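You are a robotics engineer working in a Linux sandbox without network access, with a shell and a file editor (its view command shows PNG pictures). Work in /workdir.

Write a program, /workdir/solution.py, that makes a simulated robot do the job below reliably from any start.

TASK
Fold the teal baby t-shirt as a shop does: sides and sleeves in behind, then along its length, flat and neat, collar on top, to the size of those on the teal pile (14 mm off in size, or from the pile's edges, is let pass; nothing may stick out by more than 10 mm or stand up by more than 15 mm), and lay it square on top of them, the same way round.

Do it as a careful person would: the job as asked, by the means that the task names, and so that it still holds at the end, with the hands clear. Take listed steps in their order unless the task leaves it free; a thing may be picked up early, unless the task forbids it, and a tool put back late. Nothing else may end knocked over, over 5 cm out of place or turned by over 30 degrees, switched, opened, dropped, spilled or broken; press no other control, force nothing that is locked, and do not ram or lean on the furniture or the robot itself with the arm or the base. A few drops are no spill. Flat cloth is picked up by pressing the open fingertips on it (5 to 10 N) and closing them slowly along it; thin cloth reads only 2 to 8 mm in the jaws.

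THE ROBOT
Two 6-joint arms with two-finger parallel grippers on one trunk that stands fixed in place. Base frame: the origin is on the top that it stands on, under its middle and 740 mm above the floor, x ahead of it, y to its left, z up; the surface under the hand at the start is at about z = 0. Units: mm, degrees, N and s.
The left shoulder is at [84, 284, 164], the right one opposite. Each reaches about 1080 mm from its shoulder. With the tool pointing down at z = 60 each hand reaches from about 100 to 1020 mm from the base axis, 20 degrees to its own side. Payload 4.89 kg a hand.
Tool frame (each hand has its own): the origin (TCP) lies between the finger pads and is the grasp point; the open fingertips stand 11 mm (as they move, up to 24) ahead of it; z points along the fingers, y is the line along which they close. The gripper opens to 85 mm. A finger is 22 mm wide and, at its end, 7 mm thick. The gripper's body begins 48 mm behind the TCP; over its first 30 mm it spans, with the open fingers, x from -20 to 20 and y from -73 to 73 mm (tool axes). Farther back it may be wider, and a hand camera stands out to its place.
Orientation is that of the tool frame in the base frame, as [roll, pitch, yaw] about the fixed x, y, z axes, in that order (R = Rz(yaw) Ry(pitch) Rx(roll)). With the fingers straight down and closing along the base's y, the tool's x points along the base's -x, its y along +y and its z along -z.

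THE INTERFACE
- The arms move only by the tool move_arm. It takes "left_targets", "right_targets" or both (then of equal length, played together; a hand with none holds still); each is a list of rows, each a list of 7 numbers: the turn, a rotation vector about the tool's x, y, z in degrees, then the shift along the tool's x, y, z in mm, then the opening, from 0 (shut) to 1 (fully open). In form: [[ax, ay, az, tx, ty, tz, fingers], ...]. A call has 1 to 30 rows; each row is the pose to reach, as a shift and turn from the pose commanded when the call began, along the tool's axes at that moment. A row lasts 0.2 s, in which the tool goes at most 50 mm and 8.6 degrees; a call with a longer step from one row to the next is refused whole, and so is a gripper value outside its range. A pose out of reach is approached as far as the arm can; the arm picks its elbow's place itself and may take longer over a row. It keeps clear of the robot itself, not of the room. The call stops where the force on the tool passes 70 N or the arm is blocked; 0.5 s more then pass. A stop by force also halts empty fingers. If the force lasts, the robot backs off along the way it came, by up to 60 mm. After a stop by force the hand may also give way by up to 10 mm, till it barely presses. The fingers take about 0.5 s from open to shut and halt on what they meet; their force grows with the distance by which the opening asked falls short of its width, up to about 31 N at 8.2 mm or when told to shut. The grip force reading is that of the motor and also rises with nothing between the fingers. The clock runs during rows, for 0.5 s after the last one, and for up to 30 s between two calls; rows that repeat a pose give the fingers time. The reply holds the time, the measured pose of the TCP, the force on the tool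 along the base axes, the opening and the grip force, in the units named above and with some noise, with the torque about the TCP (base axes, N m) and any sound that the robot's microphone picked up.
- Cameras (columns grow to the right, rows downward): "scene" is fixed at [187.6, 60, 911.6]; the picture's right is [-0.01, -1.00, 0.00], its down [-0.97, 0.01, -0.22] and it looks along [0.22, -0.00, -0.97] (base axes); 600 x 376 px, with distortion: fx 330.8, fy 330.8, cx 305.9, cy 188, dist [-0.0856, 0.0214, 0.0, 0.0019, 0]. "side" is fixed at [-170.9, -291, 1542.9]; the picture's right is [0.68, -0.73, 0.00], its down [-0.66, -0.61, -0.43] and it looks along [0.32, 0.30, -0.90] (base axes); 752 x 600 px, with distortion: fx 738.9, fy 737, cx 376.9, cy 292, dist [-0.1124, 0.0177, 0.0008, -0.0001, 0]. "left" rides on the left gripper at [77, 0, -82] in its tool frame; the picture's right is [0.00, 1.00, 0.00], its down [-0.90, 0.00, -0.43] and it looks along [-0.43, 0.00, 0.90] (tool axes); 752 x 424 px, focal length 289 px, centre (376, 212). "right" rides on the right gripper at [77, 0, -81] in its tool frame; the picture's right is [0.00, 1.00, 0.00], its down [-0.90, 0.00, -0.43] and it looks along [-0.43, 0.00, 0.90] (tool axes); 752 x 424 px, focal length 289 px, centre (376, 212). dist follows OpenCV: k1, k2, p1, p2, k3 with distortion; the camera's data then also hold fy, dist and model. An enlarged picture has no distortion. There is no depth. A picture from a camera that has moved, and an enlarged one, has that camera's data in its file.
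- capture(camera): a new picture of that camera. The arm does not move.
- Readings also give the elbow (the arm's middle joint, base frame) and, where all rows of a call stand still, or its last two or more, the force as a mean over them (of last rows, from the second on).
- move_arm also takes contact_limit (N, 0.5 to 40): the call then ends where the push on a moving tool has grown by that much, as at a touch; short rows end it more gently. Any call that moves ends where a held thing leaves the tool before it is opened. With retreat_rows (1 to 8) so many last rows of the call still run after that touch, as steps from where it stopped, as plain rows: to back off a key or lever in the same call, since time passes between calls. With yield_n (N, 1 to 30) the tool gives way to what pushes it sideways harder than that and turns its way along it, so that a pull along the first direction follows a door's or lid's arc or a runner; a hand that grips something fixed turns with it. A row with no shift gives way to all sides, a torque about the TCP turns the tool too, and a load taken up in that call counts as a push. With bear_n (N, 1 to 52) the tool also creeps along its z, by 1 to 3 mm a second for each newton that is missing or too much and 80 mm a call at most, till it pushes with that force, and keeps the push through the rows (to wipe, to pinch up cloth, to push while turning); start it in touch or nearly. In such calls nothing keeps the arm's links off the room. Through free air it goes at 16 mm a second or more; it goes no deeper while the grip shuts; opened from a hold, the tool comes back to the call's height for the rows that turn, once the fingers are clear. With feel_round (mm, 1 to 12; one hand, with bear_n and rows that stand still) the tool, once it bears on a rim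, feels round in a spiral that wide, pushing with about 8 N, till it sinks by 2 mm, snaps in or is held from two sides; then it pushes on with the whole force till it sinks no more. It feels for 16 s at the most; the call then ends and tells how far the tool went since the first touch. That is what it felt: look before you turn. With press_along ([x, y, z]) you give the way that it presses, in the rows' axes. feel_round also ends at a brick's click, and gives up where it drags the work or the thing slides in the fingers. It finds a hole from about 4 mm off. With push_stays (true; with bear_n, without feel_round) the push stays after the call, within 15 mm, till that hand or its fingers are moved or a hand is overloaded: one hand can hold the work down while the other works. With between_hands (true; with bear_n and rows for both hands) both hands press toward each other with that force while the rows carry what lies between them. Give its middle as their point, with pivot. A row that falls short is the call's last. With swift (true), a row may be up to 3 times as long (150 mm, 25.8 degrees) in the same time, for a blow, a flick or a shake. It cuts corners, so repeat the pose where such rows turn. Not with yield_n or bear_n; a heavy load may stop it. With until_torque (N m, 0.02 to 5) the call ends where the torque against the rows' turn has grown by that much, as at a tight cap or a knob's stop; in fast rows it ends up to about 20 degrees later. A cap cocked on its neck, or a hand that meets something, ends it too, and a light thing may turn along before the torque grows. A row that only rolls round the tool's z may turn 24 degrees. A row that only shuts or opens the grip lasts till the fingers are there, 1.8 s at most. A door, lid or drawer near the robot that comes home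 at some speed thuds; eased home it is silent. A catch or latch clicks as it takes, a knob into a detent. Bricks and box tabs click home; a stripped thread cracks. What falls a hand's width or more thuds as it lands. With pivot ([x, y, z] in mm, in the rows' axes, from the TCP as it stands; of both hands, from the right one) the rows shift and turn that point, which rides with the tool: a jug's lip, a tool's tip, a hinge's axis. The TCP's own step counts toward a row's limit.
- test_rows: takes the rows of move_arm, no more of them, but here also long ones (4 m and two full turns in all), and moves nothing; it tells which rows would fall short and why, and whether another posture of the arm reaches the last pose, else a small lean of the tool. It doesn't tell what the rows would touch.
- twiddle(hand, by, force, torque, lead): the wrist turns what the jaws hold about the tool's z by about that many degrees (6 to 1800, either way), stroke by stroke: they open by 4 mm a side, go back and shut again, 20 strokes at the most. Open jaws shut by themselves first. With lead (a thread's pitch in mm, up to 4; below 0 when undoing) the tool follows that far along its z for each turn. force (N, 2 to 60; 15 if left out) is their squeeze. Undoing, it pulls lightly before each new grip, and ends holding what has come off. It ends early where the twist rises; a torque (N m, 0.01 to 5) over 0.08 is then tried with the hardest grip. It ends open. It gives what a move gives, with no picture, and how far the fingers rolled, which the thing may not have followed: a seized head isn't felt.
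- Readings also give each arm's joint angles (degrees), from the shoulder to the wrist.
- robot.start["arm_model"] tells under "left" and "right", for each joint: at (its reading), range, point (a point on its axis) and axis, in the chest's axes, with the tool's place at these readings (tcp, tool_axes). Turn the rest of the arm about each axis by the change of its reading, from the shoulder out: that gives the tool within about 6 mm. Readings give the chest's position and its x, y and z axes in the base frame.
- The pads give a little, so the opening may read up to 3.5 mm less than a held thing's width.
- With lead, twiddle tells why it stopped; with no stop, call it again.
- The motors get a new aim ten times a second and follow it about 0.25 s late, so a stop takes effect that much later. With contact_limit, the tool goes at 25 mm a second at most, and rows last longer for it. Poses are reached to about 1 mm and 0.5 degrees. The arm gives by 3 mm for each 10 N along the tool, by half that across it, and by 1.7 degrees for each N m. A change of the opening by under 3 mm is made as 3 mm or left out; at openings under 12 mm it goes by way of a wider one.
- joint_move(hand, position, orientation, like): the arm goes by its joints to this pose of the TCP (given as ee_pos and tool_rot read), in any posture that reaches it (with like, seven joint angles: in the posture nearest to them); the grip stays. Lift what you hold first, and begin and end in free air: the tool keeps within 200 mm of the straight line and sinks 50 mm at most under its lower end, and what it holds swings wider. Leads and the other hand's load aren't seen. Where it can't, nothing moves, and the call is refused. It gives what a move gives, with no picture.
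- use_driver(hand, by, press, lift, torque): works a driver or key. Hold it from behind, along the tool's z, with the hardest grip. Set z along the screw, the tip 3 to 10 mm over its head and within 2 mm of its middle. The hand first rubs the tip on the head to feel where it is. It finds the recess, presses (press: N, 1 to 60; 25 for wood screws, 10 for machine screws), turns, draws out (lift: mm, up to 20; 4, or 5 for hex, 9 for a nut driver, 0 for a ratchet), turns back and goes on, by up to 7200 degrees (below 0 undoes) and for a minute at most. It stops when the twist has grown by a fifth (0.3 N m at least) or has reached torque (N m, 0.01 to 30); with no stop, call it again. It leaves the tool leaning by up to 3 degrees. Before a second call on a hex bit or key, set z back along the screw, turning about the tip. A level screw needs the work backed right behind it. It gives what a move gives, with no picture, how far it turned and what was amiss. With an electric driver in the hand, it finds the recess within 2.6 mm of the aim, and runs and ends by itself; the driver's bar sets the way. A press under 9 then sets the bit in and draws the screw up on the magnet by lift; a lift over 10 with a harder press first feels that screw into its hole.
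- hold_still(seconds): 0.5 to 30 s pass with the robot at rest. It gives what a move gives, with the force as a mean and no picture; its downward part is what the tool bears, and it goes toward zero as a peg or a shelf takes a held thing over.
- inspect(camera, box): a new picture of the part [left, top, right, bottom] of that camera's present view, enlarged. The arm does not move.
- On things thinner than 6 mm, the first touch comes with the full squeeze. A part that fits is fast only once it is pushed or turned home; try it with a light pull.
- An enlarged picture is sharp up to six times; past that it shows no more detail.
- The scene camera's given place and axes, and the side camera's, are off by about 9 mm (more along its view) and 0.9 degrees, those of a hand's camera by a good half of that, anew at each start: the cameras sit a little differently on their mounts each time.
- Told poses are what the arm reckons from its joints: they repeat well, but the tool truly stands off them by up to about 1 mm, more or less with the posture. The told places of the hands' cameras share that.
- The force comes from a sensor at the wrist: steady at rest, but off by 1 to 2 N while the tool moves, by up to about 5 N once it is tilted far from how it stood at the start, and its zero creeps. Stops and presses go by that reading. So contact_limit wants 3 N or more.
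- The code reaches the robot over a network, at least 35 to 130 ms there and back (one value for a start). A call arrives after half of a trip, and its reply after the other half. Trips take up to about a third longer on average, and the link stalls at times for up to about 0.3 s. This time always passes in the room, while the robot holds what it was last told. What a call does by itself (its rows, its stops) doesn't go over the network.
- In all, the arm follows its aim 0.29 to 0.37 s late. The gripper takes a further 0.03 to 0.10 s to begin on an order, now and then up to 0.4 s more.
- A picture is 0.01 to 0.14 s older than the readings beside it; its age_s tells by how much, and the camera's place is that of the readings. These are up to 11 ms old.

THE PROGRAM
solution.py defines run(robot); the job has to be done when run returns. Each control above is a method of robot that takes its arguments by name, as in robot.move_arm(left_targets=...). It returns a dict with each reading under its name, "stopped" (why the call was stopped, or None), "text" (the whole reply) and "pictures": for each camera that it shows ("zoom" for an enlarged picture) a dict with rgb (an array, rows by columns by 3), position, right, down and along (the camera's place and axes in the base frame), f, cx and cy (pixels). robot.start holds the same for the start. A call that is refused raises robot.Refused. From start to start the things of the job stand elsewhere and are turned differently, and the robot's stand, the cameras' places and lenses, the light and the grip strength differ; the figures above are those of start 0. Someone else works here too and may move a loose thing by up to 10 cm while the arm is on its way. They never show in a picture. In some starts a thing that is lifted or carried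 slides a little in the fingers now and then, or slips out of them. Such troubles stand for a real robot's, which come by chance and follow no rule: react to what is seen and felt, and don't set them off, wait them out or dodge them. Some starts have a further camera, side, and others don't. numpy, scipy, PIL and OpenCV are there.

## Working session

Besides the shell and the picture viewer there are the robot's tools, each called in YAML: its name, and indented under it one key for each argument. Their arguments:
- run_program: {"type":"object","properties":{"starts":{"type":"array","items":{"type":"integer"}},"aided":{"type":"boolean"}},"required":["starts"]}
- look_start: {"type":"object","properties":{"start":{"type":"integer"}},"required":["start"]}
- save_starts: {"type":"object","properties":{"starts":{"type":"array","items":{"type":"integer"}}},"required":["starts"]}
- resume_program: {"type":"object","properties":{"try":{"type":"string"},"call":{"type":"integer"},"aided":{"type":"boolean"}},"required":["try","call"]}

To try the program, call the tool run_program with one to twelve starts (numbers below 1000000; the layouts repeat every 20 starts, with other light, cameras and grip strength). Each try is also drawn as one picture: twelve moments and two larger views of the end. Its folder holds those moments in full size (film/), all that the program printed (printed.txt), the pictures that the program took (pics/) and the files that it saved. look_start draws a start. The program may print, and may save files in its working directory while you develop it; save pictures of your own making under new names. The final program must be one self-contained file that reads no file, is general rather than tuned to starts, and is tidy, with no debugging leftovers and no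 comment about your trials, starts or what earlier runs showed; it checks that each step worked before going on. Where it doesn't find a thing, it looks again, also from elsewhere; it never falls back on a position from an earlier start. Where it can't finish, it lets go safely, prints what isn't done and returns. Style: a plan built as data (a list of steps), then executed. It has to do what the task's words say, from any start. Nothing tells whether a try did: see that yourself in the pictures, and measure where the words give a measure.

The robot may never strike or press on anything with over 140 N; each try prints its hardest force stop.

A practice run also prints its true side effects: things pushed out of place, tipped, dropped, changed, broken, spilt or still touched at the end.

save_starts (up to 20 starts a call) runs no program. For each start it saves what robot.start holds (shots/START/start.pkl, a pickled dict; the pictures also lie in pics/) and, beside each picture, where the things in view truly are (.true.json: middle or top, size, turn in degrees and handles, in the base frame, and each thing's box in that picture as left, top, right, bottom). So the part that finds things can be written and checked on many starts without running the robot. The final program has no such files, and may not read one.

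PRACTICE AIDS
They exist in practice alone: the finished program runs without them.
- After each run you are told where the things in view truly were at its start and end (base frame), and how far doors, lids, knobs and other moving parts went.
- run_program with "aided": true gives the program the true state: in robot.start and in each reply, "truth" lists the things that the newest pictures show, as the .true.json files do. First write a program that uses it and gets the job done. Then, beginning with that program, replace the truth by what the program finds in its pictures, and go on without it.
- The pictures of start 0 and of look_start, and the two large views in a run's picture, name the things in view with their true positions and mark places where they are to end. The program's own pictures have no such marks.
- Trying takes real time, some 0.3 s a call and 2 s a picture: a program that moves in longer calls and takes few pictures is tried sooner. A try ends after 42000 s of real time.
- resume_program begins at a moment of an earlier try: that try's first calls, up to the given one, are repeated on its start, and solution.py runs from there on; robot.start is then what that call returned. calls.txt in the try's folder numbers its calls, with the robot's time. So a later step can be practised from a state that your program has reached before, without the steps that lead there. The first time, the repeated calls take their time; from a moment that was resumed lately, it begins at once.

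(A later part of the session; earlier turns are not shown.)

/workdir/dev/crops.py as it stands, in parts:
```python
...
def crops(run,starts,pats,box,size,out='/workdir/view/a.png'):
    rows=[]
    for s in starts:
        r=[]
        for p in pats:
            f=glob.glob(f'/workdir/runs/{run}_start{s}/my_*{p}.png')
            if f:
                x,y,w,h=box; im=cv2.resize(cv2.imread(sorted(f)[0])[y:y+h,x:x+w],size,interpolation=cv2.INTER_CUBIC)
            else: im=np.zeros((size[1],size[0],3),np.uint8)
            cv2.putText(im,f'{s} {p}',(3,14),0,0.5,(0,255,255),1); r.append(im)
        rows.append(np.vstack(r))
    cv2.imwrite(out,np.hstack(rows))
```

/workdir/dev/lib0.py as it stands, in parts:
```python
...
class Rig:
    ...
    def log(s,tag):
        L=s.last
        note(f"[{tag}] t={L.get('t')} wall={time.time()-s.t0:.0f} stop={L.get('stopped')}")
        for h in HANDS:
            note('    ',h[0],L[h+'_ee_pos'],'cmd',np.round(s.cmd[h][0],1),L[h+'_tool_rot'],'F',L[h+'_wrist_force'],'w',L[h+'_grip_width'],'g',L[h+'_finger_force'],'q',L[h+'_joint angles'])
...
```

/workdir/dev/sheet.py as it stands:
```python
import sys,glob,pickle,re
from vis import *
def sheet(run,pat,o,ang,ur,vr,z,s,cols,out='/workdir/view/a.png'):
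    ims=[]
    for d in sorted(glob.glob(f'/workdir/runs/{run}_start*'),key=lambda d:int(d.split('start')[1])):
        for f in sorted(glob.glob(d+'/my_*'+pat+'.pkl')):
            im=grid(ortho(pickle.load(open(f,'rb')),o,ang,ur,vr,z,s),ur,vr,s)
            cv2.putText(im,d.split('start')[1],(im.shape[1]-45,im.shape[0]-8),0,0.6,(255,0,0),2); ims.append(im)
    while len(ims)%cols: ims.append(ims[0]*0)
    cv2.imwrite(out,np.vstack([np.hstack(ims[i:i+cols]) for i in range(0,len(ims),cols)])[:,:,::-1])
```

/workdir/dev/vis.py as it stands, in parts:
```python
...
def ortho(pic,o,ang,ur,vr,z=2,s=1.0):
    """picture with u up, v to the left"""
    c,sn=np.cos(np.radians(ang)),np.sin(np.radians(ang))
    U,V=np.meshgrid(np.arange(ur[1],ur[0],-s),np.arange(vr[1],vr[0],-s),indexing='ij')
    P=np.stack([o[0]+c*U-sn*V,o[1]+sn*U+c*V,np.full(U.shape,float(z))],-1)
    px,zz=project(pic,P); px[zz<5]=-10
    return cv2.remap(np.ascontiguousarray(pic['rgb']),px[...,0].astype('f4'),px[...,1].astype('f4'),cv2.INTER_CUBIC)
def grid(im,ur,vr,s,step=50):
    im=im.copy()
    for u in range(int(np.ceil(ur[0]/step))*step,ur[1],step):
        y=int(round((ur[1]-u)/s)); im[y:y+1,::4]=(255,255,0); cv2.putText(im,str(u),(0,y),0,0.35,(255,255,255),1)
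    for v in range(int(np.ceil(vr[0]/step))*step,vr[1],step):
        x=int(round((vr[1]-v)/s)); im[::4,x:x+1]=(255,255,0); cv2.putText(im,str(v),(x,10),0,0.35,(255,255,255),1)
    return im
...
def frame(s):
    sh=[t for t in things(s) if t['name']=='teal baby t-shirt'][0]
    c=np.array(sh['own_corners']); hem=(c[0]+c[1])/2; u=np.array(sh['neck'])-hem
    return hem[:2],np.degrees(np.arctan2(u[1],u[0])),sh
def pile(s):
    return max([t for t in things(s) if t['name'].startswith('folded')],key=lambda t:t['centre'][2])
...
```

run_program:
  starts: [15,35,55,75,95,115,135,155,175,195,215,235]
  aided: true

```text
start 15: the program crashed; ended at 65 s after 69 calls; force stops 1, the hardest at 86 N; side effects: none; picture: runs/007_start15/film.png
truly, at the start (base frame, mm): teal baby t-shirt middle [382.0, 107.0, 2.0], its own corners (two of the hem, then the upper outer ends) [[218.0, -49.0, 2.0], [184.0, 218.0, 5.0], [443.0, 326.0, 3.0], [495.0, -89.0, 3.0]], the middle of its top edge [541.0, 127.0, 2.0], 100% lying open; parcel tape middle [667.0, 460.0, 24.0], turned -86.0 degrees; folded teal baby t-shirt middle [303.0, -371.0, 30.0], turned -113.0 degrees; folded teal baby t-shirt middle [300.0, -371.0, 10.0], turned -116.0 degrees
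truly, at the end (base frame, mm): teal baby t-shirt middle [407.0, 79.0, 5.0], its own corners (two of the hem, then the upper outer ends) [[230.0, 4.0, 16.0], [219.0, 176.0, 9.0], [469.0, 127.0, 15.0], [487.0, 119.0, 8.0]], the middle of its top edge [569.0, 74.0, 2.0], 73% lying open; parcel tape middle [667.0, 460.0, 24.0], turned -86.0 degrees
Traceback (most recent call last):
  File "solution.py", line 198, in run
    g.play({h:[jaw(*G[h],w,0,d,10) for w in ws] for h in S},'unpinch',bear_n=3)
    ~~~~~~^^^^^^^^^^^^^^^^^^^^^^^^^^^^^^^^^^^^^^^^^^^^^^^^^^^^^^^^^^^^^^^^^^^^^
  File "solution.py", line 43, in play
    s.last=s.r.move_arm(**a,**kw)
           ~~~~~~~~~~~~^^^^^^^^^^
Refused: row 1 steps farther than a row can; nothing moved

start 35: the program ran to its end; ended at 75 s after 75 calls; force stops 0; side effects: none; picture: runs/007_start35/film.png
truly, at the start (base frame, mm): teal baby t-shirt middle [382.0, 107.0, 2.0], its own corners (two of the hem, then the upper outer ends) [[218.0, -49.0, 2.0], [184.0, 218.0, 5.0], [443.0, 326.0, 3.0], [495.0, -89.0, 3.0]], the middle of its top edge [541.0, 127.0, 2.0], 100% lying open; ribbon spool middle [663.0, 332.0, 573.0], turned -80.0 degrees; parcel tape middle [667.0, 460.0, 24.0], turned -86.0 degrees; folded teal baby t-shirt middle [303.0, -371.0, 30.0], turned -113.0 degrees; folded teal baby t-shirt middle [300.0, -371.0, 10.0], turned -116.0 degrees; parcel middle [662.0, -490.0, 50.0], turned -86.0 degrees
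truly, at the end (base frame, mm): teal baby t-shirt middle [294.0, 64.0, 17.0], its own corners (two of the hem, then the upper outer ends) [[217.0, 23.0, 3.0], [294.0, 6.0, 1.0], [314.0, 116.0, 20.0], [314.0, 29.0, 21.0]], the middle of its top edge [203.0, 74.0, 2.0], 31% lying open; folded teal baby t-shirt middle [300.0, -371.0, 10.0], turned -116.0 degrees; folded teal baby t-shirt middle [303.0, -371.0, 30.0], turned -113.0 degrees

start 55: the program ran to its end; ended at 77 s after 75 calls; force stops 0; side effects: none; picture: runs/007_start55/film.png
truly, at the start (base frame, mm): teal baby t-shirt middle [382.0, 107.0, 2.0], its own corners (two of the hem, then the upper outer ends) [[218.0, -49.0, 2.0], [184.0, 218.0, 5.0], [443.0, 326.0, 3.0], [495.0, -89.0, 3.0]], the middle of its top edge [541.0, 127.0, 2.0], 100% lying open; parcel tape middle [667.0, 460.0, 24.0], turned -86.0 degrees; folded teal baby t-shirt middle [303.0, -371.0, 30.0], turned -113.0 degrees; folded teal baby t-shirt middle [300.0, -371.0, 10.0], turned -116.0 degrees; parcel middle [662.0, -490.0, 50.0], turned -86.0 degrees
truly, at the end (base frame, mm): teal baby t-shirt middle [281.0, 88.0, 12.0], its own corners (two of the hem, then the upper outer ends) [[212.0, 25.0, 10.0], [200.0, 130.0, 10.0], [280.0, 64.0, 21.0], [312.0, 51.0, 8.0]], the middle of its top edge [194.0, 69.0, 7.0], 32% lying open; folded teal baby t-shirt middle [300.0, -371.0, 10.0], turned -116.0 degrees; folded teal baby t-shirt middle [303.0, -371.0, 30.0], turned -113.0 degrees

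start 75: the program ran to its end; ended at 77 s after 75 calls; force stops 0; side effects: none; picture: runs/007_start75/film.png
truly, at the start (base frame, mm): teal baby t-shirt middle [382.0, 107.0, 2.0], its own corners (two of the hem, then the upper outer ends) [[218.0, -49.0, 2.0], [184.0, 218.0, 5.0], [443.0, 326.0, 3.0], [495.0, -89.0, 3.0]], the middle of its top edge [541.0, 127.0, 2.0], 100% lying open; ribbon spool middle [661.0, 86.0, 573.0], turned -83.0 degrees; parcel tape middle [667.0, 460.0, 24.0], turned -86.0 degrees
truly, at the end (base frame, mm): teal baby t-shirt middle [287.0, 86.0, 10.0], its own corners (two of the hem, then the upper outer ends) [[208.0, -5.0, 18.0], [203.0, 137.0, 11.0], [316.0, 234.0, 6.0], [294.0, 48.0, 5.0]], the middle of its top edge [193.0, 78.0, 9.0], 40% lying open; folded teal baby t-shirt middle [300.0, -371.0, 10.0], turned -116.0 degrees; folded teal baby t-shirt middle [303.0, -371.0, 30.0], turned -113.0 degrees

start 95: the program ran to its end; ended at 80 s after 75 calls; force stops 0; side effects: none; picture: runs/007_start95/film.png
truly, at the start (base frame, mm): teal baby t-shirt middle [382.0, 107.0, 2.0], its own corners (two of the hem, then the upper outer ends) [[218.0, -49.0, 2.0], [184.0, 218.0, 5.0], [443.0, 326.0, 3.0], [495.0, -89.0, 3.0]], the middle of its top edge [541.0, 127.0, 2.0], 100% lying open; parcel tape middle [667.0, 460.0, 24.0], turned -86.0 degrees; folded teal baby t-shirt middle [303.0, -371.0, 30.0], turned -113.0 degrees; folded teal baby t-shirt middle [300.0, -371.0, 10.0], turned -116.0 degrees; parcel middle [662.0, -490.0, 50.0], turned -86.0 degrees
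truly, at the end (base frame, mm): teal baby t-shirt middle [317.0, 70.0, 13.0], its own corners (two of the hem, then the upper outer ends) [[217.0, 10.0, 12.0], [287.0, 122.0, 1.0], [449.0, 89.0, 7.0], [305.0, 97.0, 7.0]], the middle of its top edge [244.0, 57.0, 40.0], 35% lying open; folded teal baby t-shirt middle [300.0, -371.0, 10.0], turned -116.0 degrees; folded teal baby t-shirt middle [303.0, -371.0, 30.0], turned -113.0 degrees; parcel middle [662.0, -490.0, 50.0], turned -86.0 degrees

start 115: the program ran to its end; ended at 75 s after 75 calls; force stops 0; side effects: none; picture: runs/007_start115/film.png
truly, at the start (base frame, mm): teal baby t-shirt middle [382.0, 107.0, 2.0], its own corners (two of the hem, then the upper outer ends) [[218.0, -49.0, 2.0], [184.0, 218.0, 5.0], [443.0, 326.0, 3.0], [495.0, -89.0, 3.0]], the middle of its top edge [541.0, 127.0, 2.0], 100% lying open; parcel tape middle [667.0, 460.0, 24.0], turned -86.0 degrees; folded teal baby t-shirt middle [303.0, -371.0, 30.0], turned -113.0 degrees; folded teal baby t-shirt middle [300.0, -371.0, 10.0], turned -116.0 degrees; parcel middle [662.0, -490.0, 50.0], turned -86.0 degrees
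truly, at the end (base frame, mm): teal baby t-shirt middle [284.0, 76.0, 13.0], its own corners (two of the hem, then the upper outer ends) [[203.0, 21.0, 14.0], [202.0, 119.0, 9.0], [272.0, 51.0, 11.0], [298.0, 56.0, 5.0]], the middle of its top edge [202.0, 75.0, 7.0], 28% lying open; folded teal baby t-shirt middle [300.0, -371.0, 10.0], turned -116.0 degrees; folded teal baby t-shirt middle [303.0, -371.0, 30.0], turned -113.0 degrees

start 135: the program ran to its end; ended at 80 s after 75 calls; force stops 0; side effects: none; picture: runs/007_start135/film.png
truly, at the start (base frame, mm): teal baby t-shirt middle [382.0, 107.0, 2.0], its own corners (two of the hem, then the upper outer ends) [[218.0, -49.0, 2.0], [184.0, 218.0, 5.0], [442.0, 326.0, 3.0], [495.0, -89.0, 3.0]], the middle of its top edge [541.0, 128.0, 2.0], 100% lying open; twine ball middle [651.0, -121.0, 597.0], turned -95.0 degrees; twine ball middle [648.0, -24.0, 597.0], turned -87.0 degrees; twine ball middle [648.0, -213.0, 597.0], turned -92.0 degrees; ribbon spool middle [661.0, 86.0, 573.0], turned -83.0 degrees; ribbon spool middle [663.0, 332.0, 573.0], turned -80.0 degrees; ribbon spool middle [664.0, 213.0, 573.0], turned -100.0 degrees; parcel tape middle [667.0, 460.0, 24.0], turned -86.0 degrees
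truly, at the end (base frame, mm): teal baby t-shirt middle [276.0, 64.0, 12.0], its own corners (two of the hem, then the upper outer ends) [[203.0, 25.0, 16.0], [199.0, 110.0, 11.0], [280.0, 27.0, 21.0], [287.0, 43.0, 6.0]], the middle of its top edge [188.0, 74.0, 16.0], 29% lying open; folded teal baby t-shirt middle [301.0, -370.0, 10.0], turned -116.0 degrees; folded teal baby t-shirt middle [303.0, -371.0, 30.0], turned -113.0 degrees

start 155: the program ran to its end; ended at 84 s after 75 calls; force stops 0; side effects: none; picture: runs/007_start155/film.png
truly, at the start (base frame, mm): teal baby t-shirt middle [382.0, 107.0, 2.0], its own corners (two of the hem, then the upper outer ends) [[218.0, -49.0, 2.0], [184.0, 218.0, 5.0], [443.0, 326.0, 3.0], [495.0, -89.0, 3.0]], the middle of its top edge [541.0, 127.0, 2.0], 100% lying open; parcel tape middle [667.0, 460.0, 24.0], turned -86.0 degrees; twine ball middle [650.0, -122.0, 597.0], turned -95.0 degrees; twine ball middle [648.0, -214.0, 597.0], turned -92.0 degrees; twine ball middle [648.0, -24.0, 597.0], turned -87.0 degrees; ribbon spool middle [664.0, 213.0, 573.0], turned -100.0 degrees; ribbon spool middle [661.0, 86.0, 573.0], turned -83.0 degrees; folded teal baby t-shirt middle [303.0, -371.0, 30.0], turned -113.0 degrees; folded teal baby t-shirt middle [300.0, -371.0, 10.0], turned -116.0 degrees; parcel middle [662.0, -490.0, 50.0], turned -86.0 degrees
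truly, at the end (base frame, mm): teal baby t-shirt middle [327.0, 72.0, 18.0], its own corners (two of the hem, then the upper outer ends) [[304.0, 37.0, 3.0], [351.0, 163.0, 2.0], [359.0, 211.0, 1.0], [315.0, 50.0, 24.0]], the middle of its top edge [293.0, 79.0, 9.0], 29% lying open; folded teal baby t-shirt middle [300.0, -371.0, 10.0], turned -116.0 degrees; folded teal baby t-shirt middle [303.0, -371.0, 30.0], turned -113.0 degrees

start 175: the program crashed; ended at 70 s after 69 calls; force stops 1, the hardest at 86 N; side effects: none; picture: runs/007_start175/film.png
truly, at the start (base frame, mm): teal baby t-shirt middle [382.0, 107.0, 2.0], its own corners (two of the hem, then the upper outer ends) [[218.0, -49.0, 2.0], [184.0, 218.0, 5.0], [443.0, 326.0, 3.0], [495.0, -89.0, 3.0]], the middle of its top edge [541.0, 127.0, 2.0], 100% lying open; parcel tape middle [667.0, 460.0, 24.0], turned -86.0 degrees; folded teal baby t-shirt middle [303.0, -371.0, 30.0], turned -113.0 degrees; folded teal baby t-shirt middle [300.0, -371.0, 10.0], turned -116.0 degrees; parcel middle [662.0, -490.0, 50.0], turned -86.0 degrees
truly, at the end (base frame, mm): teal baby t-shirt middle [431.0, 95.0, 5.0], its own corners (two of the hem, then the upper outer ends) [[258.0, 13.0, 17.0], [248.0, 185.0, 5.0], [503.0, 284.0, 2.0], [512.0, 128.0, 10.0]], the middle of its top edge [593.0, 85.0, 2.0], 79% lying open; parcel tape middle [667.0, 460.0, 24.0], turned -86.0 degrees
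Traceback (most recent call last):
  File "solution.py", line 198, in run
    g.play({h:[jaw(*G[h],w,0,d,10) for w in ws] for h in S},'unpinch',bear_n=3)
    ~~~~~~^^^^^^^^^^^^^^^^^^^^^^^^^^^^^^^^^^^^^^^^^^^^^^^^^^^^^^^^^^^^^^^^^^^^^
  File "solution.py", line 43, in play
    s.last=s.r.move_arm(**a,**kw)
           ~~~~~~~~~~~~^^^^^^^^^^
Refused: row 1 steps farther than a row can; nothing moved

start 195: the program ran to its end; ended at 76 s after 75 calls; force stops 0; side effects: none; picture: runs/007_start195/film.png
truly, at the start (base frame, mm): teal baby t-shirt middle [382.0, 107.0, 2.0], its own corners (two of the hem, then the upper outer ends) [[218.0, -49.0, 2.0], [184.0, 218.0, 5.0], [443.0, 326.0, 3.0], [495.0, -89.0, 3.0]], the middle of its top edge [541.0, 127.0, 2.0], 100% lying open; twine ball middle [650.0, -122.0, 597.0], turned -95.0 degrees; parcel tape middle [667.0, 460.0, 24.0], turned -86.0 degrees; twine ball middle [648.0, -214.0, 597.0], turned -92.0 degrees; twine ball middle [648.0, -24.0, 597.0], turned -87.0 degrees; ribbon spool middle [664.0, 213.0, 573.0], turned -100.0 degrees; ribbon spool middle [661.0, 86.0, 573.0], turned -83.0 degrees; folded teal baby t-shirt middle [303.0, -371.0, 30.0], turned -113.0 degrees; folded teal baby t-shirt middle [300.0, -371.0, 10.0], turned -116.0 degrees; parcel middle [662.0, -490.0, 50.0], turned -86.0 degrees
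truly, at the end (base frame, mm): teal baby t-shirt middle [287.0, 80.0, 13.0], its own corners (two of the hem, then the upper outer ends) [[221.0, 25.0, 8.0], [217.0, 121.0, 15.0], [271.0, 76.0, 8.0], [316.0, 51.0, 5.0]], the middle of its top edge [199.0, 73.0, 3.0], 30% lying open; folded teal baby t-shirt middle [300.0, -371.0, 10.0], turned -116.0 degrees; folded teal baby t-shirt middle [303.0, -371.0, 30.0], turned -113.0 degrees

start 215: the program ran to its end; ended at 79 s after 75 calls; force stops 0; side effects: none; picture: runs/007_start215/film.png
truly, at the start (base frame, mm): teal baby t-shirt middle [382.0, 107.0, 2.0], its own corners (two of the hem, then the upper outer ends) [[218.0, -49.0, 2.0], [184.0, 218.0, 5.0], [443.0, 326.0, 3.0], [495.0, -89.0, 3.0]], the middle of its top edge [541.0, 127.0, 2.0], 100% lying open; twine ball middle [650.0, -122.0, 597.0], turned -95.0 degrees; twine ball middle [648.0, -214.0, 597.0], turned -92.0 degrees; parcel tape middle [667.0, 460.0, 24.0], turned -86.0 degrees; folded teal baby t-shirt middle [303.0, -371.0, 30.0], turned -113.0 degrees; folded teal baby t-shirt middle [300.0, -371.0, 10.0], turned -116.0 degrees; parcel middle [662.0, -490.0, 50.0], turned -86.0 degrees
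truly, at the end (base frame, mm): teal baby t-shirt middle [278.0, 66.0, 12.0], its own corners (two of the hem, then the upper outer ends) [[213.0, 6.0, 21.0], [190.0, 110.0, 16.0], [286.0, 51.0, 5.0], [272.0, 16.0, 9.0]], the middle of its top edge [192.0, 58.0, 9.0], 31% lying open; folded teal baby t-shirt middle [300.0, -371.0, 10.0], turned -116.0 degrees; folded teal baby t-shirt middle [303.0, -371.0, 30.0], turned -113.0 degrees

start 235: the program ran to its end; ended at 80 s after 75 calls; force stops 0; side effects: none; picture: runs/007_start235/film.png
truly, at the start (base frame, mm): teal baby t-shirt middle [382.0, 107.0, 2.0], its own corners (two of the hem, then the upper outer ends) [[218.0, -49.0, 2.0], [184.0, 218.0, 5.0], [442.0, 326.0, 3.0], [495.0, -89.0, 3.0]], the middle of its top edge [541.0, 128.0, 2.0], 100% lying open; parcel tape middle [667.0, 460.0, 24.0], turned -86.0 degrees
truly, at the end (base frame, mm): teal baby t-shirt middle [291.0, 61.0, 12.0], its own corners (two of the hem, then the upper outer ends) [[228.0, 13.0, 13.0], [219.0, 107.0, 8.0], [281.0, 33.0, 18.0], [310.0, 12.0, 11.0]], the middle of its top edge [210.0, 56.0, 6.0], 29% lying open; folded teal baby t-shirt middle [301.0, -370.0, 10.0], turned -116.0 degrees; folded teal baby t-shirt middle [303.0, -371.0, 30.0], turned -113.0 degrees
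```

```bash
cd /workdir/dev; cat > logs.py <<'E'
import re,glob
def calls(run,s):
    L=open(f'/workdir/runs/{run}_start{s}/log.txt').read().split('\n'); out=[]
    for i,l in enumerate(L):
        if l.startswith('[') and ' t=' in l:
            d=dict(tag=l[1:l.index(']')],stop=l.split('stop=')[1],t=float(l.split('t=')[1].split()[0]))
            for h,m in zip('lr',L[i+1:i+3]):
                v=re.findall(r'\[.*?\]',m); w=re.search(r' w (\S+) g (\S+)',m)
                d[h]=dict(p=eval(v[0]),cmd=[float(x) for x in v[1][1:-1].split()],rot=eval(v[2]),F=eval(v[3]),w=float(w.group(1)),g=float(w.group(2)))
            out.append(d)
    return L[0],out
def starts(run): return sorted(int(d.split('start')[1]) for d in glob.glob(f'/workdir/runs/{run}_start*'))
E
python3 - <<'E'
from logs import *
for s in starts('007'):
    v,C=calls('007',s); o=''
    for c in C:
        if c['tag']=='pinch': o+=' |'
        if c['tag'] in('pinch','arc','lay'): o+=f" {c['l']['w']:.1f},{c['r']['w']:.1f}"
        if c['stop']!='None': o+=f" STOP {c['tag']} {c['l']['p']} {c['r']['p']} {c['stop'][:60]}"
    print(re.sub(r"[{}':,]",'',v.split('}')[0]),o)
from sheet import *
sheet('007','strip_left',(200,55),0,(-30,400),(-150,150),8,1.0,6)
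E
```

```text
15 L a R e sh 0 ca 0 rel lift  | 2.2,0.7 2.2,0.0 STOP arc [464.8, 130.1, 118.3] [209.3, 130.7, 52.8] stopped in row 4 (right hand): the held thing left the tool; | 4.0,4.3 3.6,4.0 | 0.0,0.0 0.0,0.0 STOP release [196.5, 172.0, 65.4] [181.8, 31.9, 65.2] stopped in row 4 (left hand): the arm was blocked (forearm o | 0.0,0.0 0.0,0.0 STOP lay [691.0, 124.6, 203.1] [689.7, -4.9, 220.9] stopped in row 2 (left hand): the force on the tool passed i
35 L b R f sh 1 ca 0 rel lift  | 0.7,1.3 0.0,1.3 STOP arc [465.3, 44.0, 23.3] [212.4, 106.2, 23.9] stopped in row 8 (left hand): the held thing left the tool;  | 1.7,0.0 1.7,0.0 | 2.3,2.0 2.3,2.0 STOP release [193.0, 146.1, 81.1] [203.1, 4.8, 85.3] stopped in row 4 (left hand): the arm was blocked (forearm o | 2.3,4.0 2.0,4.0
55 L c R g sh 2 ca 0 rel lift  | 3.6,2.8 3.2,2.8 | 2.4,2.0 2.4,2.0 | 3.6,3.2 3.2,2.8 STOP release [185.6, 141.5, 75.1] [204.7, 4.1, 75.3] stopped in row 4 (left hand): the arm was blocked (forearm o | 4.4,4.4 4.0,4.0
75 L b R h sh 3 ca 1 rel lift  | 0.0,2.0 0.0,1.6 | 1.6,0.0 1.6,0.0 | 1.6,2.8 0.4,2.8 STOP release [189.7, 136.3, 74.4] [195.6, 3.1, 75.2] stopped in row 4 (left hand): the arm was blocked (forearm o | 4.4,4.0 4.0,4.0
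95 L e R a sh 0 ca 1 rel sweep  | 0.0,2.3 0.0,2.3 | 3.0,1.5 1.9,0.8 | 0.0,1.9 0.0,1.9 STOP release [171.4, 157.2, 46.5] [169.8, -1.5, 46.4] stopped in row 6 (left hand): the arm was blocked (forearm o | 4.6,1.5 4.2,1.5
115 L f R b sh 1 ca 1 rel sweep  | 1.6,0.0 1.6,0.0 | 1.9,1.9 1.9,1.6 | 3.2,2.9 3.2,2.6 STOP release [168.7, 153.5, 49.0] [170.0, -5.5, 53.3] stopped in row 6 (left hand): the arm was blocked (forearm o | 6.7,7.7 6.4,5.8
135 L g R c sh 2 ca 2 rel sweep  | 3.2,1.9 1.6,1.9 | 1.9,1.9 1.9,2.6 | 2.9,2.9 2.6,2.9 STOP release [177.3, 145.9, 57.3] [170.2, -5.7, 58.2] stopped in row 6 (left hand): the arm was blocked (forearm o | 4.5,6.4 4.5,6.1
155 L h R d sh 3 ca 2 rel sweep  | 0.0,0.0 0.0,0.0 | 1.6,2.9 1.2,2.4 | 0.0,2.4 0.0,1.9 STOP release [184.5, 168.0, 51.9] [170.1, 15.3, 54.2] stopped in row 6 (left hand): the arm was blocked (forearm o | 4.8,8.8 4.8,8.8 STOP up [295.8, 143.5, 63.6] [285.1, 11.2, 63.1] stopped in row 1 (right hand): the held thing left the tool;
175 L a R e sh 0 ca 2 rel lift  | 0.0,0.0 0.0,0.0 | 3.1,2.5 2.8,2.5 | 0.0,0.0 0.0,0.0 STOP release [193.0, 170.6, 61.0] [185.1, 28.9, 62.3] stopped in row 4 (left hand): the arm was blocked (forearm o | 0.0,0.0 0.0,0.0 STOP lay [694.6, 142.7, 181.8] [692.7, 15.8, 186.3] stopped in row 3 (left hand): the force on the tool passed i
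195 L b R f sh 1 ca 3 rel lift  | 1.1,3.2 1.1,2.5 | 1.5,0.0 1.5,0.0 | 2.1,2.1 1.5,2.1 STOP release [184.9, 148.8, 69.0] [197.2, 3.3, 70.7] stopped in row 4 (left hand): the arm was blocked (forearm o | 5.1,4.8 5.1,4.8
215 L c R d sh 2 ca 3 rel lift  | 2.7,2.4 2.4,2.4 | 1.9,2.4 1.6,2.4 | 3.2,2.7 3.2,2.7 | 6.5,6.8 5.1,4.9
235 L c R h sh 3 ca 3 rel lift  | 3.6,4.7 3.6,4.4 | 3.9,2.1 1.6,2.1 | 2.9,2.9 2.9,2.3 | 8.3,8.8 8.1,7.5
```

View /workdir/view/a.png

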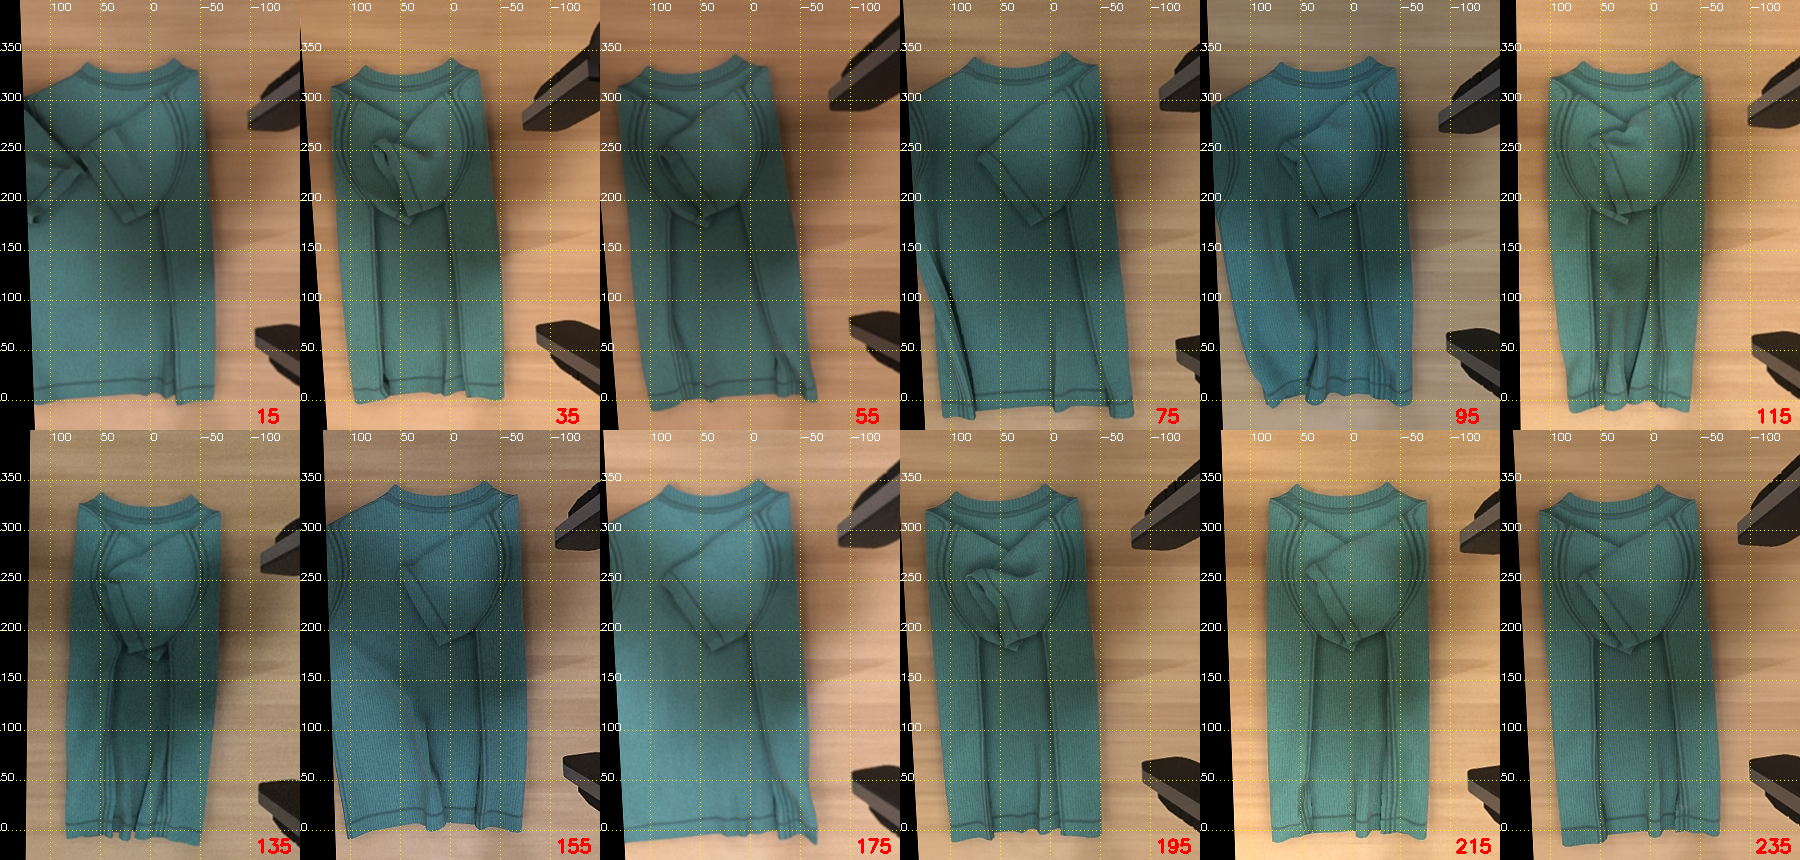

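```bash
cd /workdir/dev; grep -h -m1 "blocked" ../runs/007_start55/log.txt | cut -c1-330; python3 - <<'E'
import cv2,glob,numpy as np
def table(run,starts,pats,size,out='/workdir/view/a.png'):
    cols=[]
    for s in starts:
        r=[]
        for p in pats:
            f=glob.glob(f'/workdir/runs/{run}_start{s}/my_*{p}.png')
            im=cv2.resize(cv2.imread(sorted(f)[0]),size,interpolation=cv2.INTER_AREA) if f else np.zeros((size[1],size[0],3),np.uint8)
            im=(255*(im/255.)**0.75).astype(np.uint8)
            cv2.putText(im,f'{s} {p}',(3,14),0,0.45,(0,255,255),1); r.append(im)
        cols.append(np.vstack(r))
    cv2.imwrite(out,np.hstack(cols))
import inspect; open('table.py','w').write('import cv2,glob,numpy as np\n'+'''def table(run,starts,pats,size,out='/workdir/view/a.png',crop=None):
    cols=[]
    for s in starts:
        r=[]
        for p in pats:
            f=sorted(glob.glob(f'/workdir/runs/{run}_start{s}/my_*{p}.png'))
            if f:
                im=cv2.imread(f[0])
                if crop: H,W=im.shape[:2]; im=im[int(crop[1]*H):int(crop[3]*H),int(crop[0]*W):int(crop[2]*W)]
                im=cv2.resize(im,size,interpolation=cv2.INTER_AREA)
            else: im=np.zeros((size[1],size[0],3),np.uint8)
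            im=(255*(im/255.)**0.75).astype(np.uint8)
            cv2.putText(im,f'{s} {p}',(3,14),0,0.45,(0,255,255),1); r.append(im)
        cols.append(np.vstack(r))
    cv2.imwrite(out,np.hstack(cols))
''')
table('007',[55,215,235,95,75,155,175],['Lpinch_left','Ldown_left','Lpinch_right','Ldown_right'],(260,221))
E
```

```text
[release] t=53.0 wall=1013 stop=stopped in row 4 (left hand): the arm was blocked (forearm on something outside); the commanded pose is now the measured one
```

View /workdir/view/a.png

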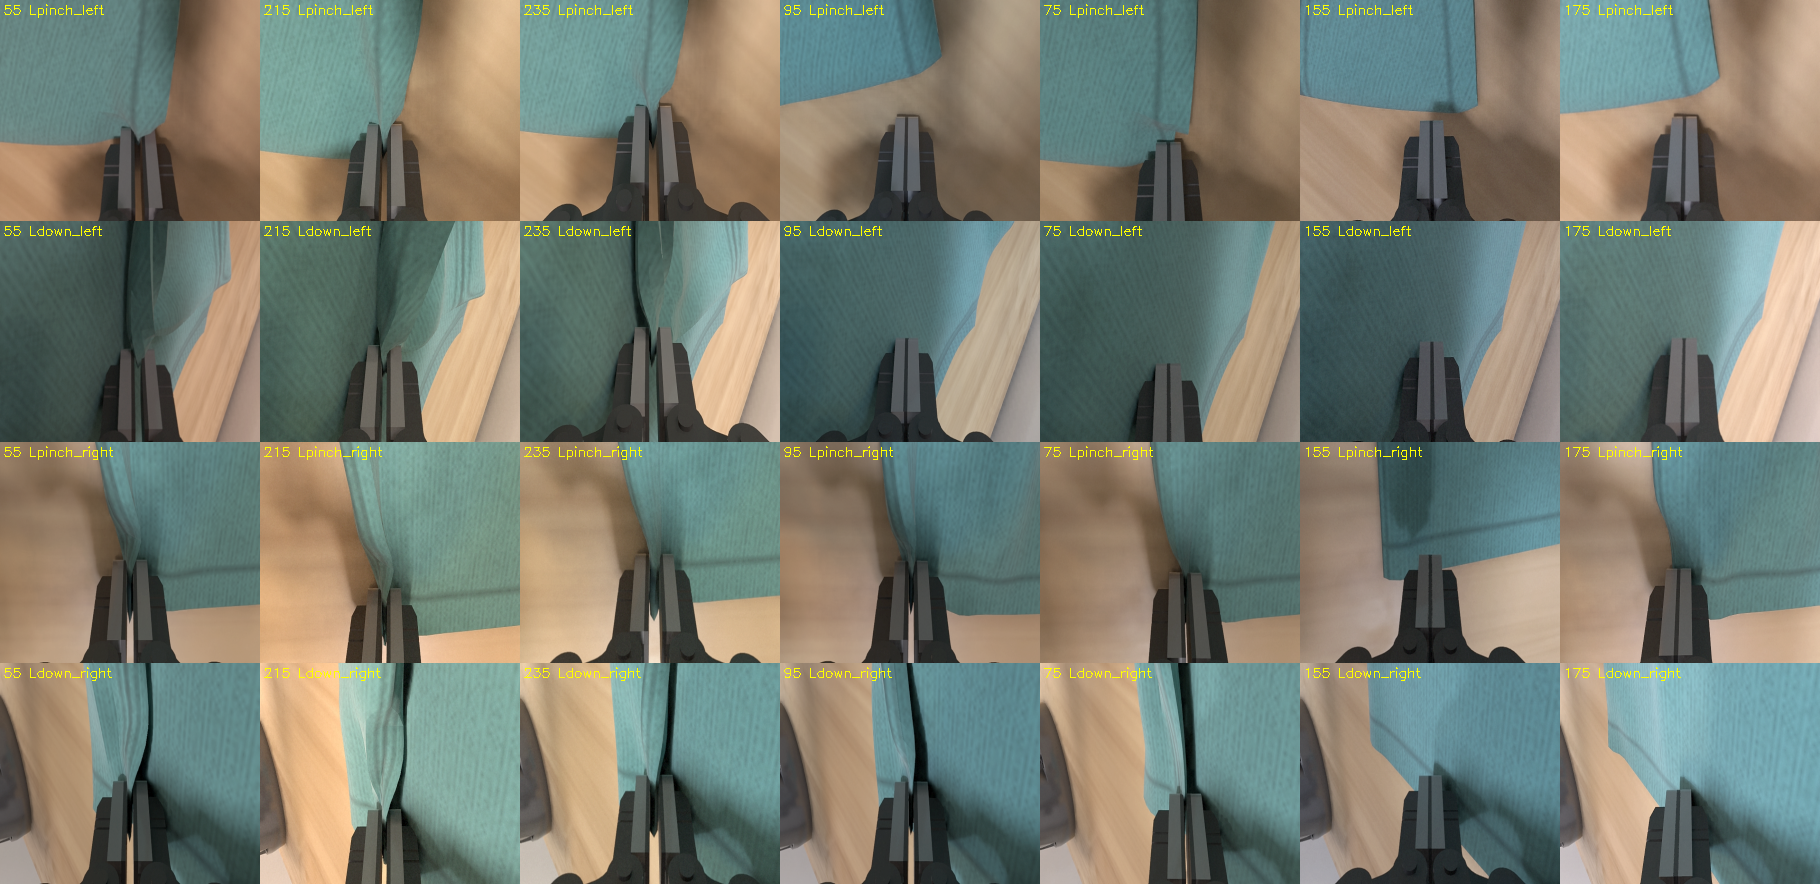

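```bash
cd /workdir/dev; python3 - <<'E'
from table import *
import cv2
table('007',[55,115,135,195,215,235],['pack_left','end_left'],(310,290),'/tmp/a.png',(0.25,0.05,0.75,0.88))
table('007',[55,115,135,195,215,235],['pack_right','end_right'],(310,175),'/tmp/b.png',(0.2,0.0,0.8,0.6))
cv2.imwrite('/workdir/view/a.png',np.vstack([cv2.imread('/tmp/a.png'),cv2.imread('/tmp/b.png')]))
E
for s in 55 115 135 195 215 235; do grep TRUTH ../runs/007_start$s/log.txt | grep -o "top_z': [0-9.]*" | cut -d' ' -f2 | tr '\n' ' '; echo; done
```

```text
10.0 21.0 27.0 34.0 33.0 
9.0 23.0 31.0 40.0 37.0 
9.0 23.0 26.0 34.0 34.0 
9.0 23.0 35.0 40.0 35.0 
9.0 21.0 23.0 34.0 32.0 
9.0 19.0 22.0 43.0 35.0 
```

View /workdir/view/a.png

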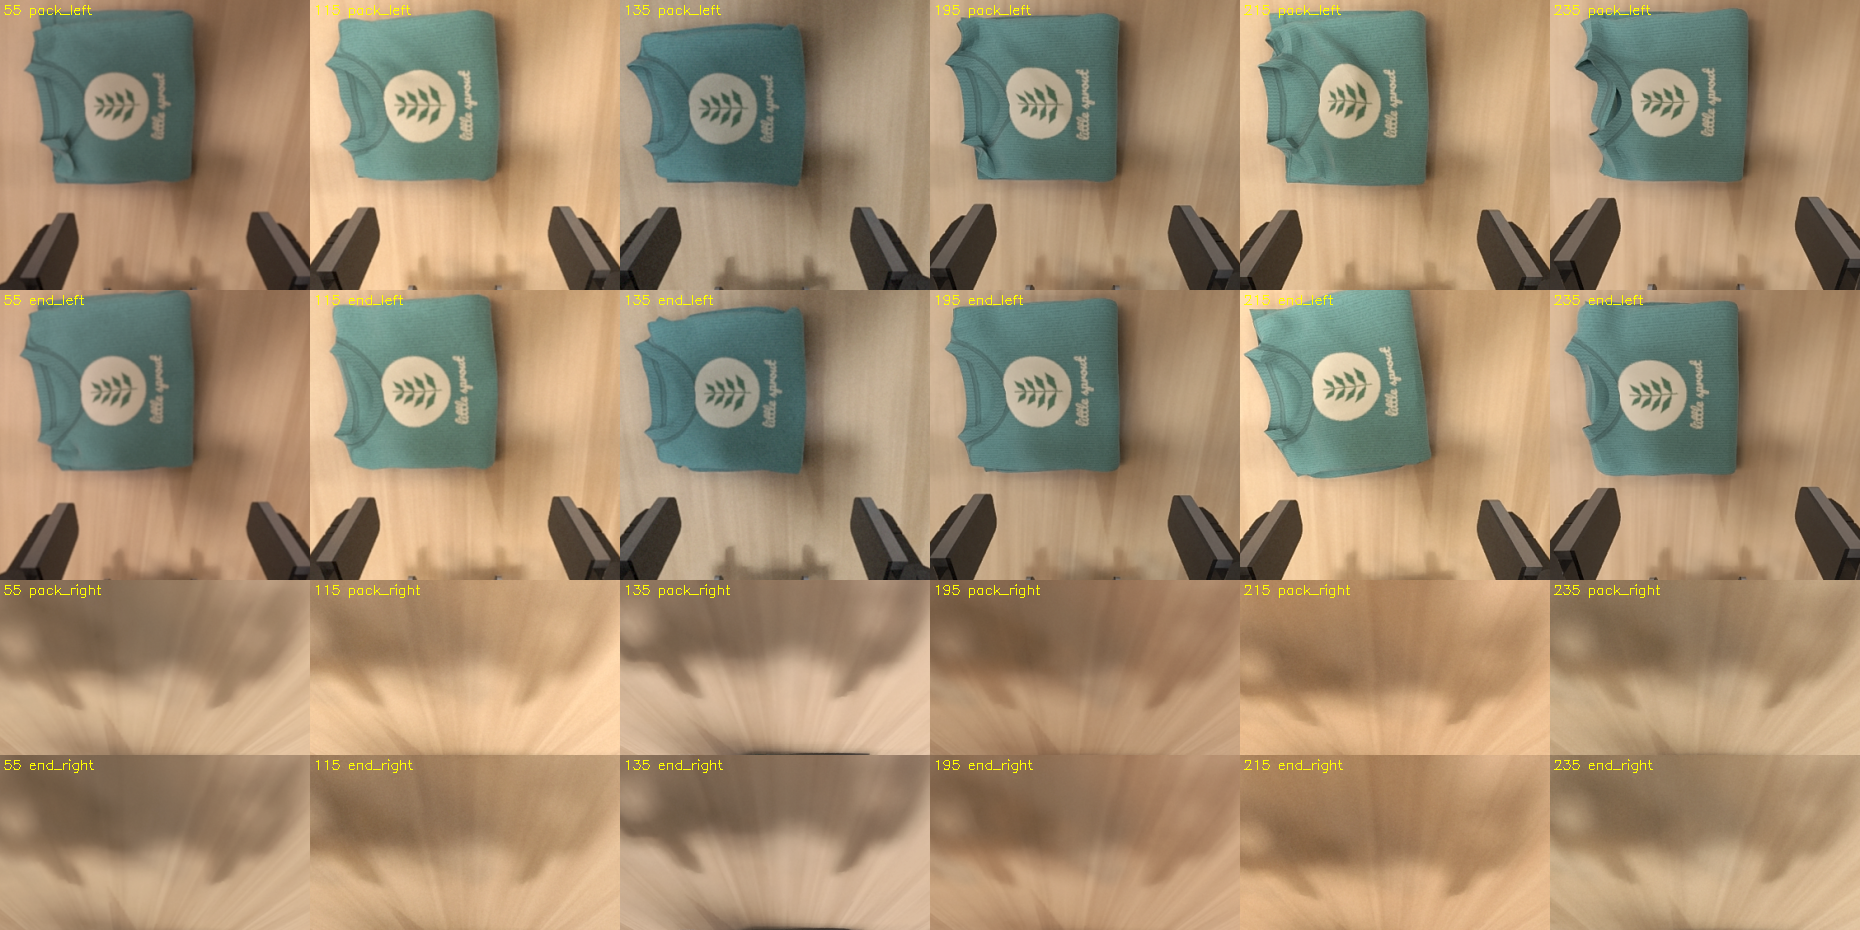

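```bash
cd /workdir/dev; python3 - <<'E'
import re,numpy as np
for s in (55,115,135,195,215,235,35):
    T=[eval(l.split('TRUTH')[1]) for l in open(f'/workdir/runs/007_start{s}/log.txt') if 'TRUTH' in l]
    print(s,' | '.join(f"nk{t[0]['neck'][:2]} R{t[0]['own_corners'][0][:2]} L{t[0]['own_corners'][1][:2]}".replace('.0','').replace(' ','') for t in T[:4] if t)); print('     ',str(T[-1][0]['corners']).replace('.0',''))
from vis import *
import glob
ims=[]
for s in (55,115,135,195,215,235):
    p=pickle.load(open(glob.glob(f'/workdir/runs/007_start{s}/my_*_end_left.pkl')[0],'rb'))
    ims.append(grid(ortho(p,(200,70),0,(-40,200),(-120,120),12,0.8),(-40,200),(-120,120),0.8))
im2=[]
for s in (0,1,2,4,9,19):
    p=pickle.load(open(glob.glob(f'/workdir/runs/006_start{s}/my_*_start_right.pkl')[0],'rb')); P=pile(s)
    im2.append(grid(ortho(p,P['centre'],P['yaw']+90,(-120,120),(-120,120),30,0.8),(-120,120),(-120,120),0.8))
cv2.imwrite('/workdir/view/a.png',np.vstack([np.hstack(ims),np.hstack(im2)])[:,:,::-1])
E
```

```text
55 nk[543,108]R[215,-56]L[194,210] | nk[538,100]R[212,-60]L[204,117] | nk[530,117]R[205,21]L[202,125] | nk[194,68]R[209,24]L[202,129]
      [[222, -13, 3], [370, 17, 11], [335, 185, 19], [191, 164, 5]]
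115 nk[544,96]R[212,-63]L[195,205] | nk[536,75]R[203,-64]L[198,106] | nk[533,77]R[198,47]L[198,111] | nk[195,76]R[199,26]L[198,118]
      [[209, -7, 7], [357, -4, 12], [351, 162, 13], [205, 158, 16]]
135 nk[544,80]R[209,-72]L[197,197] | nk[533,61]R[196,-71]L[202,90] | nk[531,59]R[200,44]L[203,104] | nk[186,72]R[201,26]L[205,109]
      [[340, -19, 18], [343, 145, 13], [207, 147, 8], [200, -12, 5]]
195 nk[542,101]R[211,-58]L[194,211] | nk[539,92]R[209,-60]L[199,108] | nk[534,105]R[200,44]L[198,111] | nk[196,75]R[206,33]L[199,118]
      [[221, -11, 2], [369, 8, 18], [350, 172, 10], [200, 153, 11]]
215 nk[544,75]R[208,-75]L[196,194] | nk[539,67]R[206,-78]L[206,96] | nk[538,66]R[203,19]L[206,98] | nk[194,58]R[207,9]L[209,108]
      [[215, -32, 2], [366, -4, 13], [332, 166, 19], [179, 139, 5]]
235 nk[543,81]R[209,-72]L[197,197] | nk[539,72]R[207,-75]L[200,97] | nk[533,87]R[206,20]L[198,99] | nk[206,61]R[214,16]L[206,103]
      [[226, -21, 2], [375, -14, 15], [359, 152, 16], [216, 144, 15]]
35 nk[545,97]R[213,-62]L[197,205] | nk[541,88]R[211,-67]L[206,111] | nk[537,98]R[202,36]L[206,114] | nk[200,77]R[212,26]L[215,122]
      [[221, -26, 10], [357, -20, 23], [331, 166, 21], [210, 153, 10]]
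```

View /workdir/view/a.png

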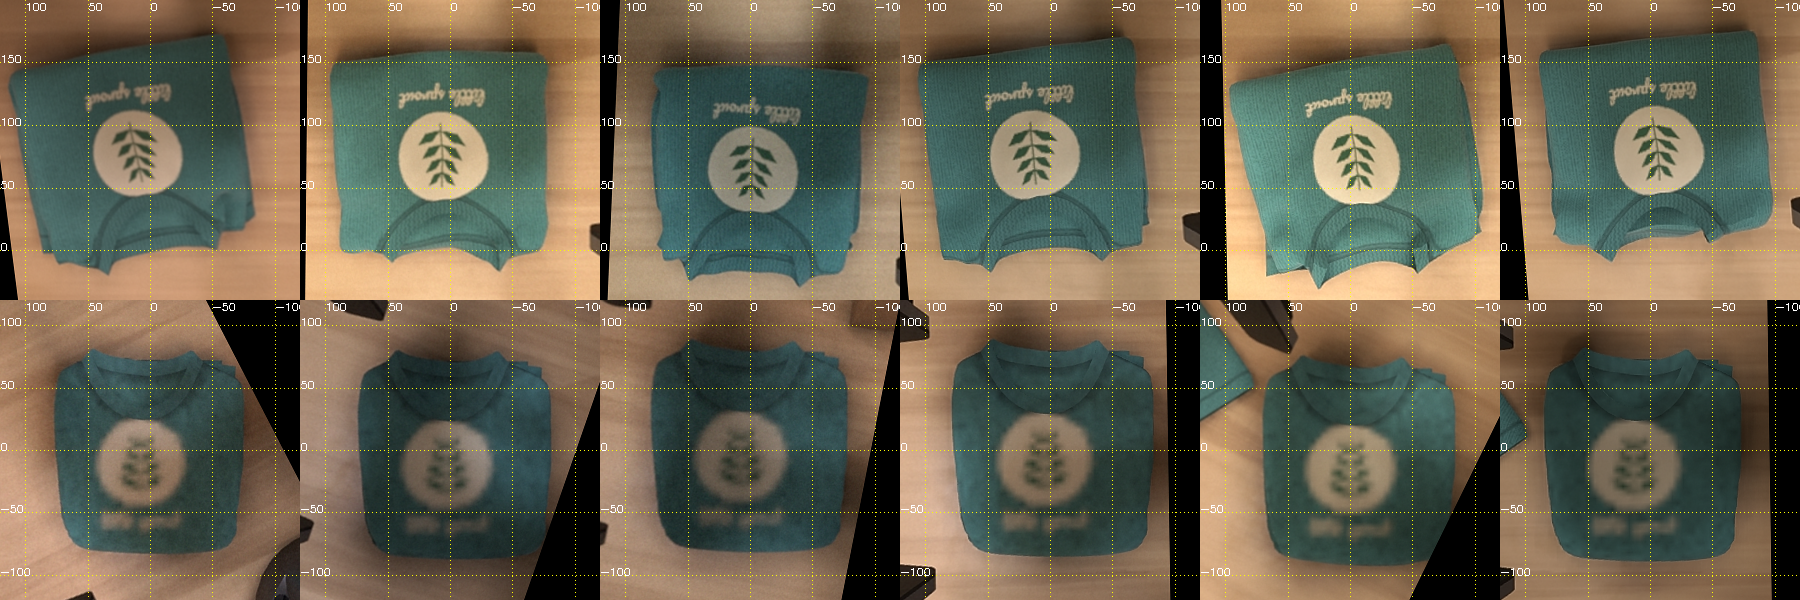

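```bash
cd /workdir/dev; grep -h "stop=[^N]" ../runs/006*/log.txt | cut -c1-140; grep -B3 -A2 "^\[slide" ../runs/006_start4/log.txt | cut -c1-175;  python3 - <<'E'
from vis import *
import glob
a=[];b=[]
for s in (0,1,2,4,9):
    o,an,_=frame(s)
    p=pickle.load(open(glob.glob(f'/workdir/runs/006_start{s}/my_*_start_left.pkl')[0],'rb'))
    a.append(ortho(p,o,an,(-20,380),(-230,230),3,1.25))
    p=pickle.load(open(glob.glob(f'/workdir/runs/006_start{s}/my_*_flat_left.pkl')[0],'rb'))
    b.append(ortho(p,(178,64),0,(-20,380),(-230,230),3,1.25))
cv2.imwrite('/workdir/view/a.png',np.vstack([np.hstack(a),np.hstack(b)])[:,:,::-1])
E
```

```text
[arc] t=30.6 wall=349 stop=stopped in row 5 (left hand): the held thing left the tool; the commanded pose is now the measured one
[arc] t=29.9 wall=404 stop=stopped in row 10 (left hand): the held thing left the tool; the commanded pose is now the measured one
[lift] t=79.2 wall=1209 stop=stopped in row 13 (right hand): the held thing left the tool; the commanded pose is now the measured one
[carry] t=74.0 wall=1473 stop=stopped in row 7 (right hand): the held thing left the tool; the commanded pose is now the measured one
[arc] t=30.1 wall=402 stop=stopped in row 10 (left hand): the held thing left the tool; the commanded pose is now the measured one
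[arc] t=27.1 wall=320 stop=stopped in row 3 (left hand): the held thing left the tool; the commanded pose is now the measured one
[above] t=10.7 wall=42 stop=None
     l [218.0, 242.7, 41.3] cmd [218.4 242.8  20.5] [-179.9, 0.1, 97.5] F [0.0, -0.2, 0.3] w 71.6 g 0.1 q [13.8, -28.5, 0.0, 158.9, 130.3, 89.9, -68.7]
     r [241.4, 75.0, 20.0] cmd [241.5  74.4  20.5] [-179.9, 0.0, -82.4] F [0.3, -0.4, 0.7] w 70.0 g 0.0 q [55.2, 21.3, 0.0, 118.1, 139.5, 90.1, -42.4]
[slide] t=14.0 wall=173 stop=None
     l [347.6, 149.1, 29.2] cmd [348.  149.   20.5] [-179.7, 0.0, 90.2] F [-1.0, 0.4, 0.1] w 71.6 g 0.1 q [23.4, 5.4, 0.0, 138.2, 143.3, 89.9, -66.4]
     r [347.5, -20.4, 18.5] cmd [348.  -21.   20.5] [179.8, 0.2, -89.8] F [-1.3, 1.1, 3.5] w 70.4 g 0.0 q [38.3, 17.9, 0.0, 123.8, 141.7, 89.7, -51.9]
```

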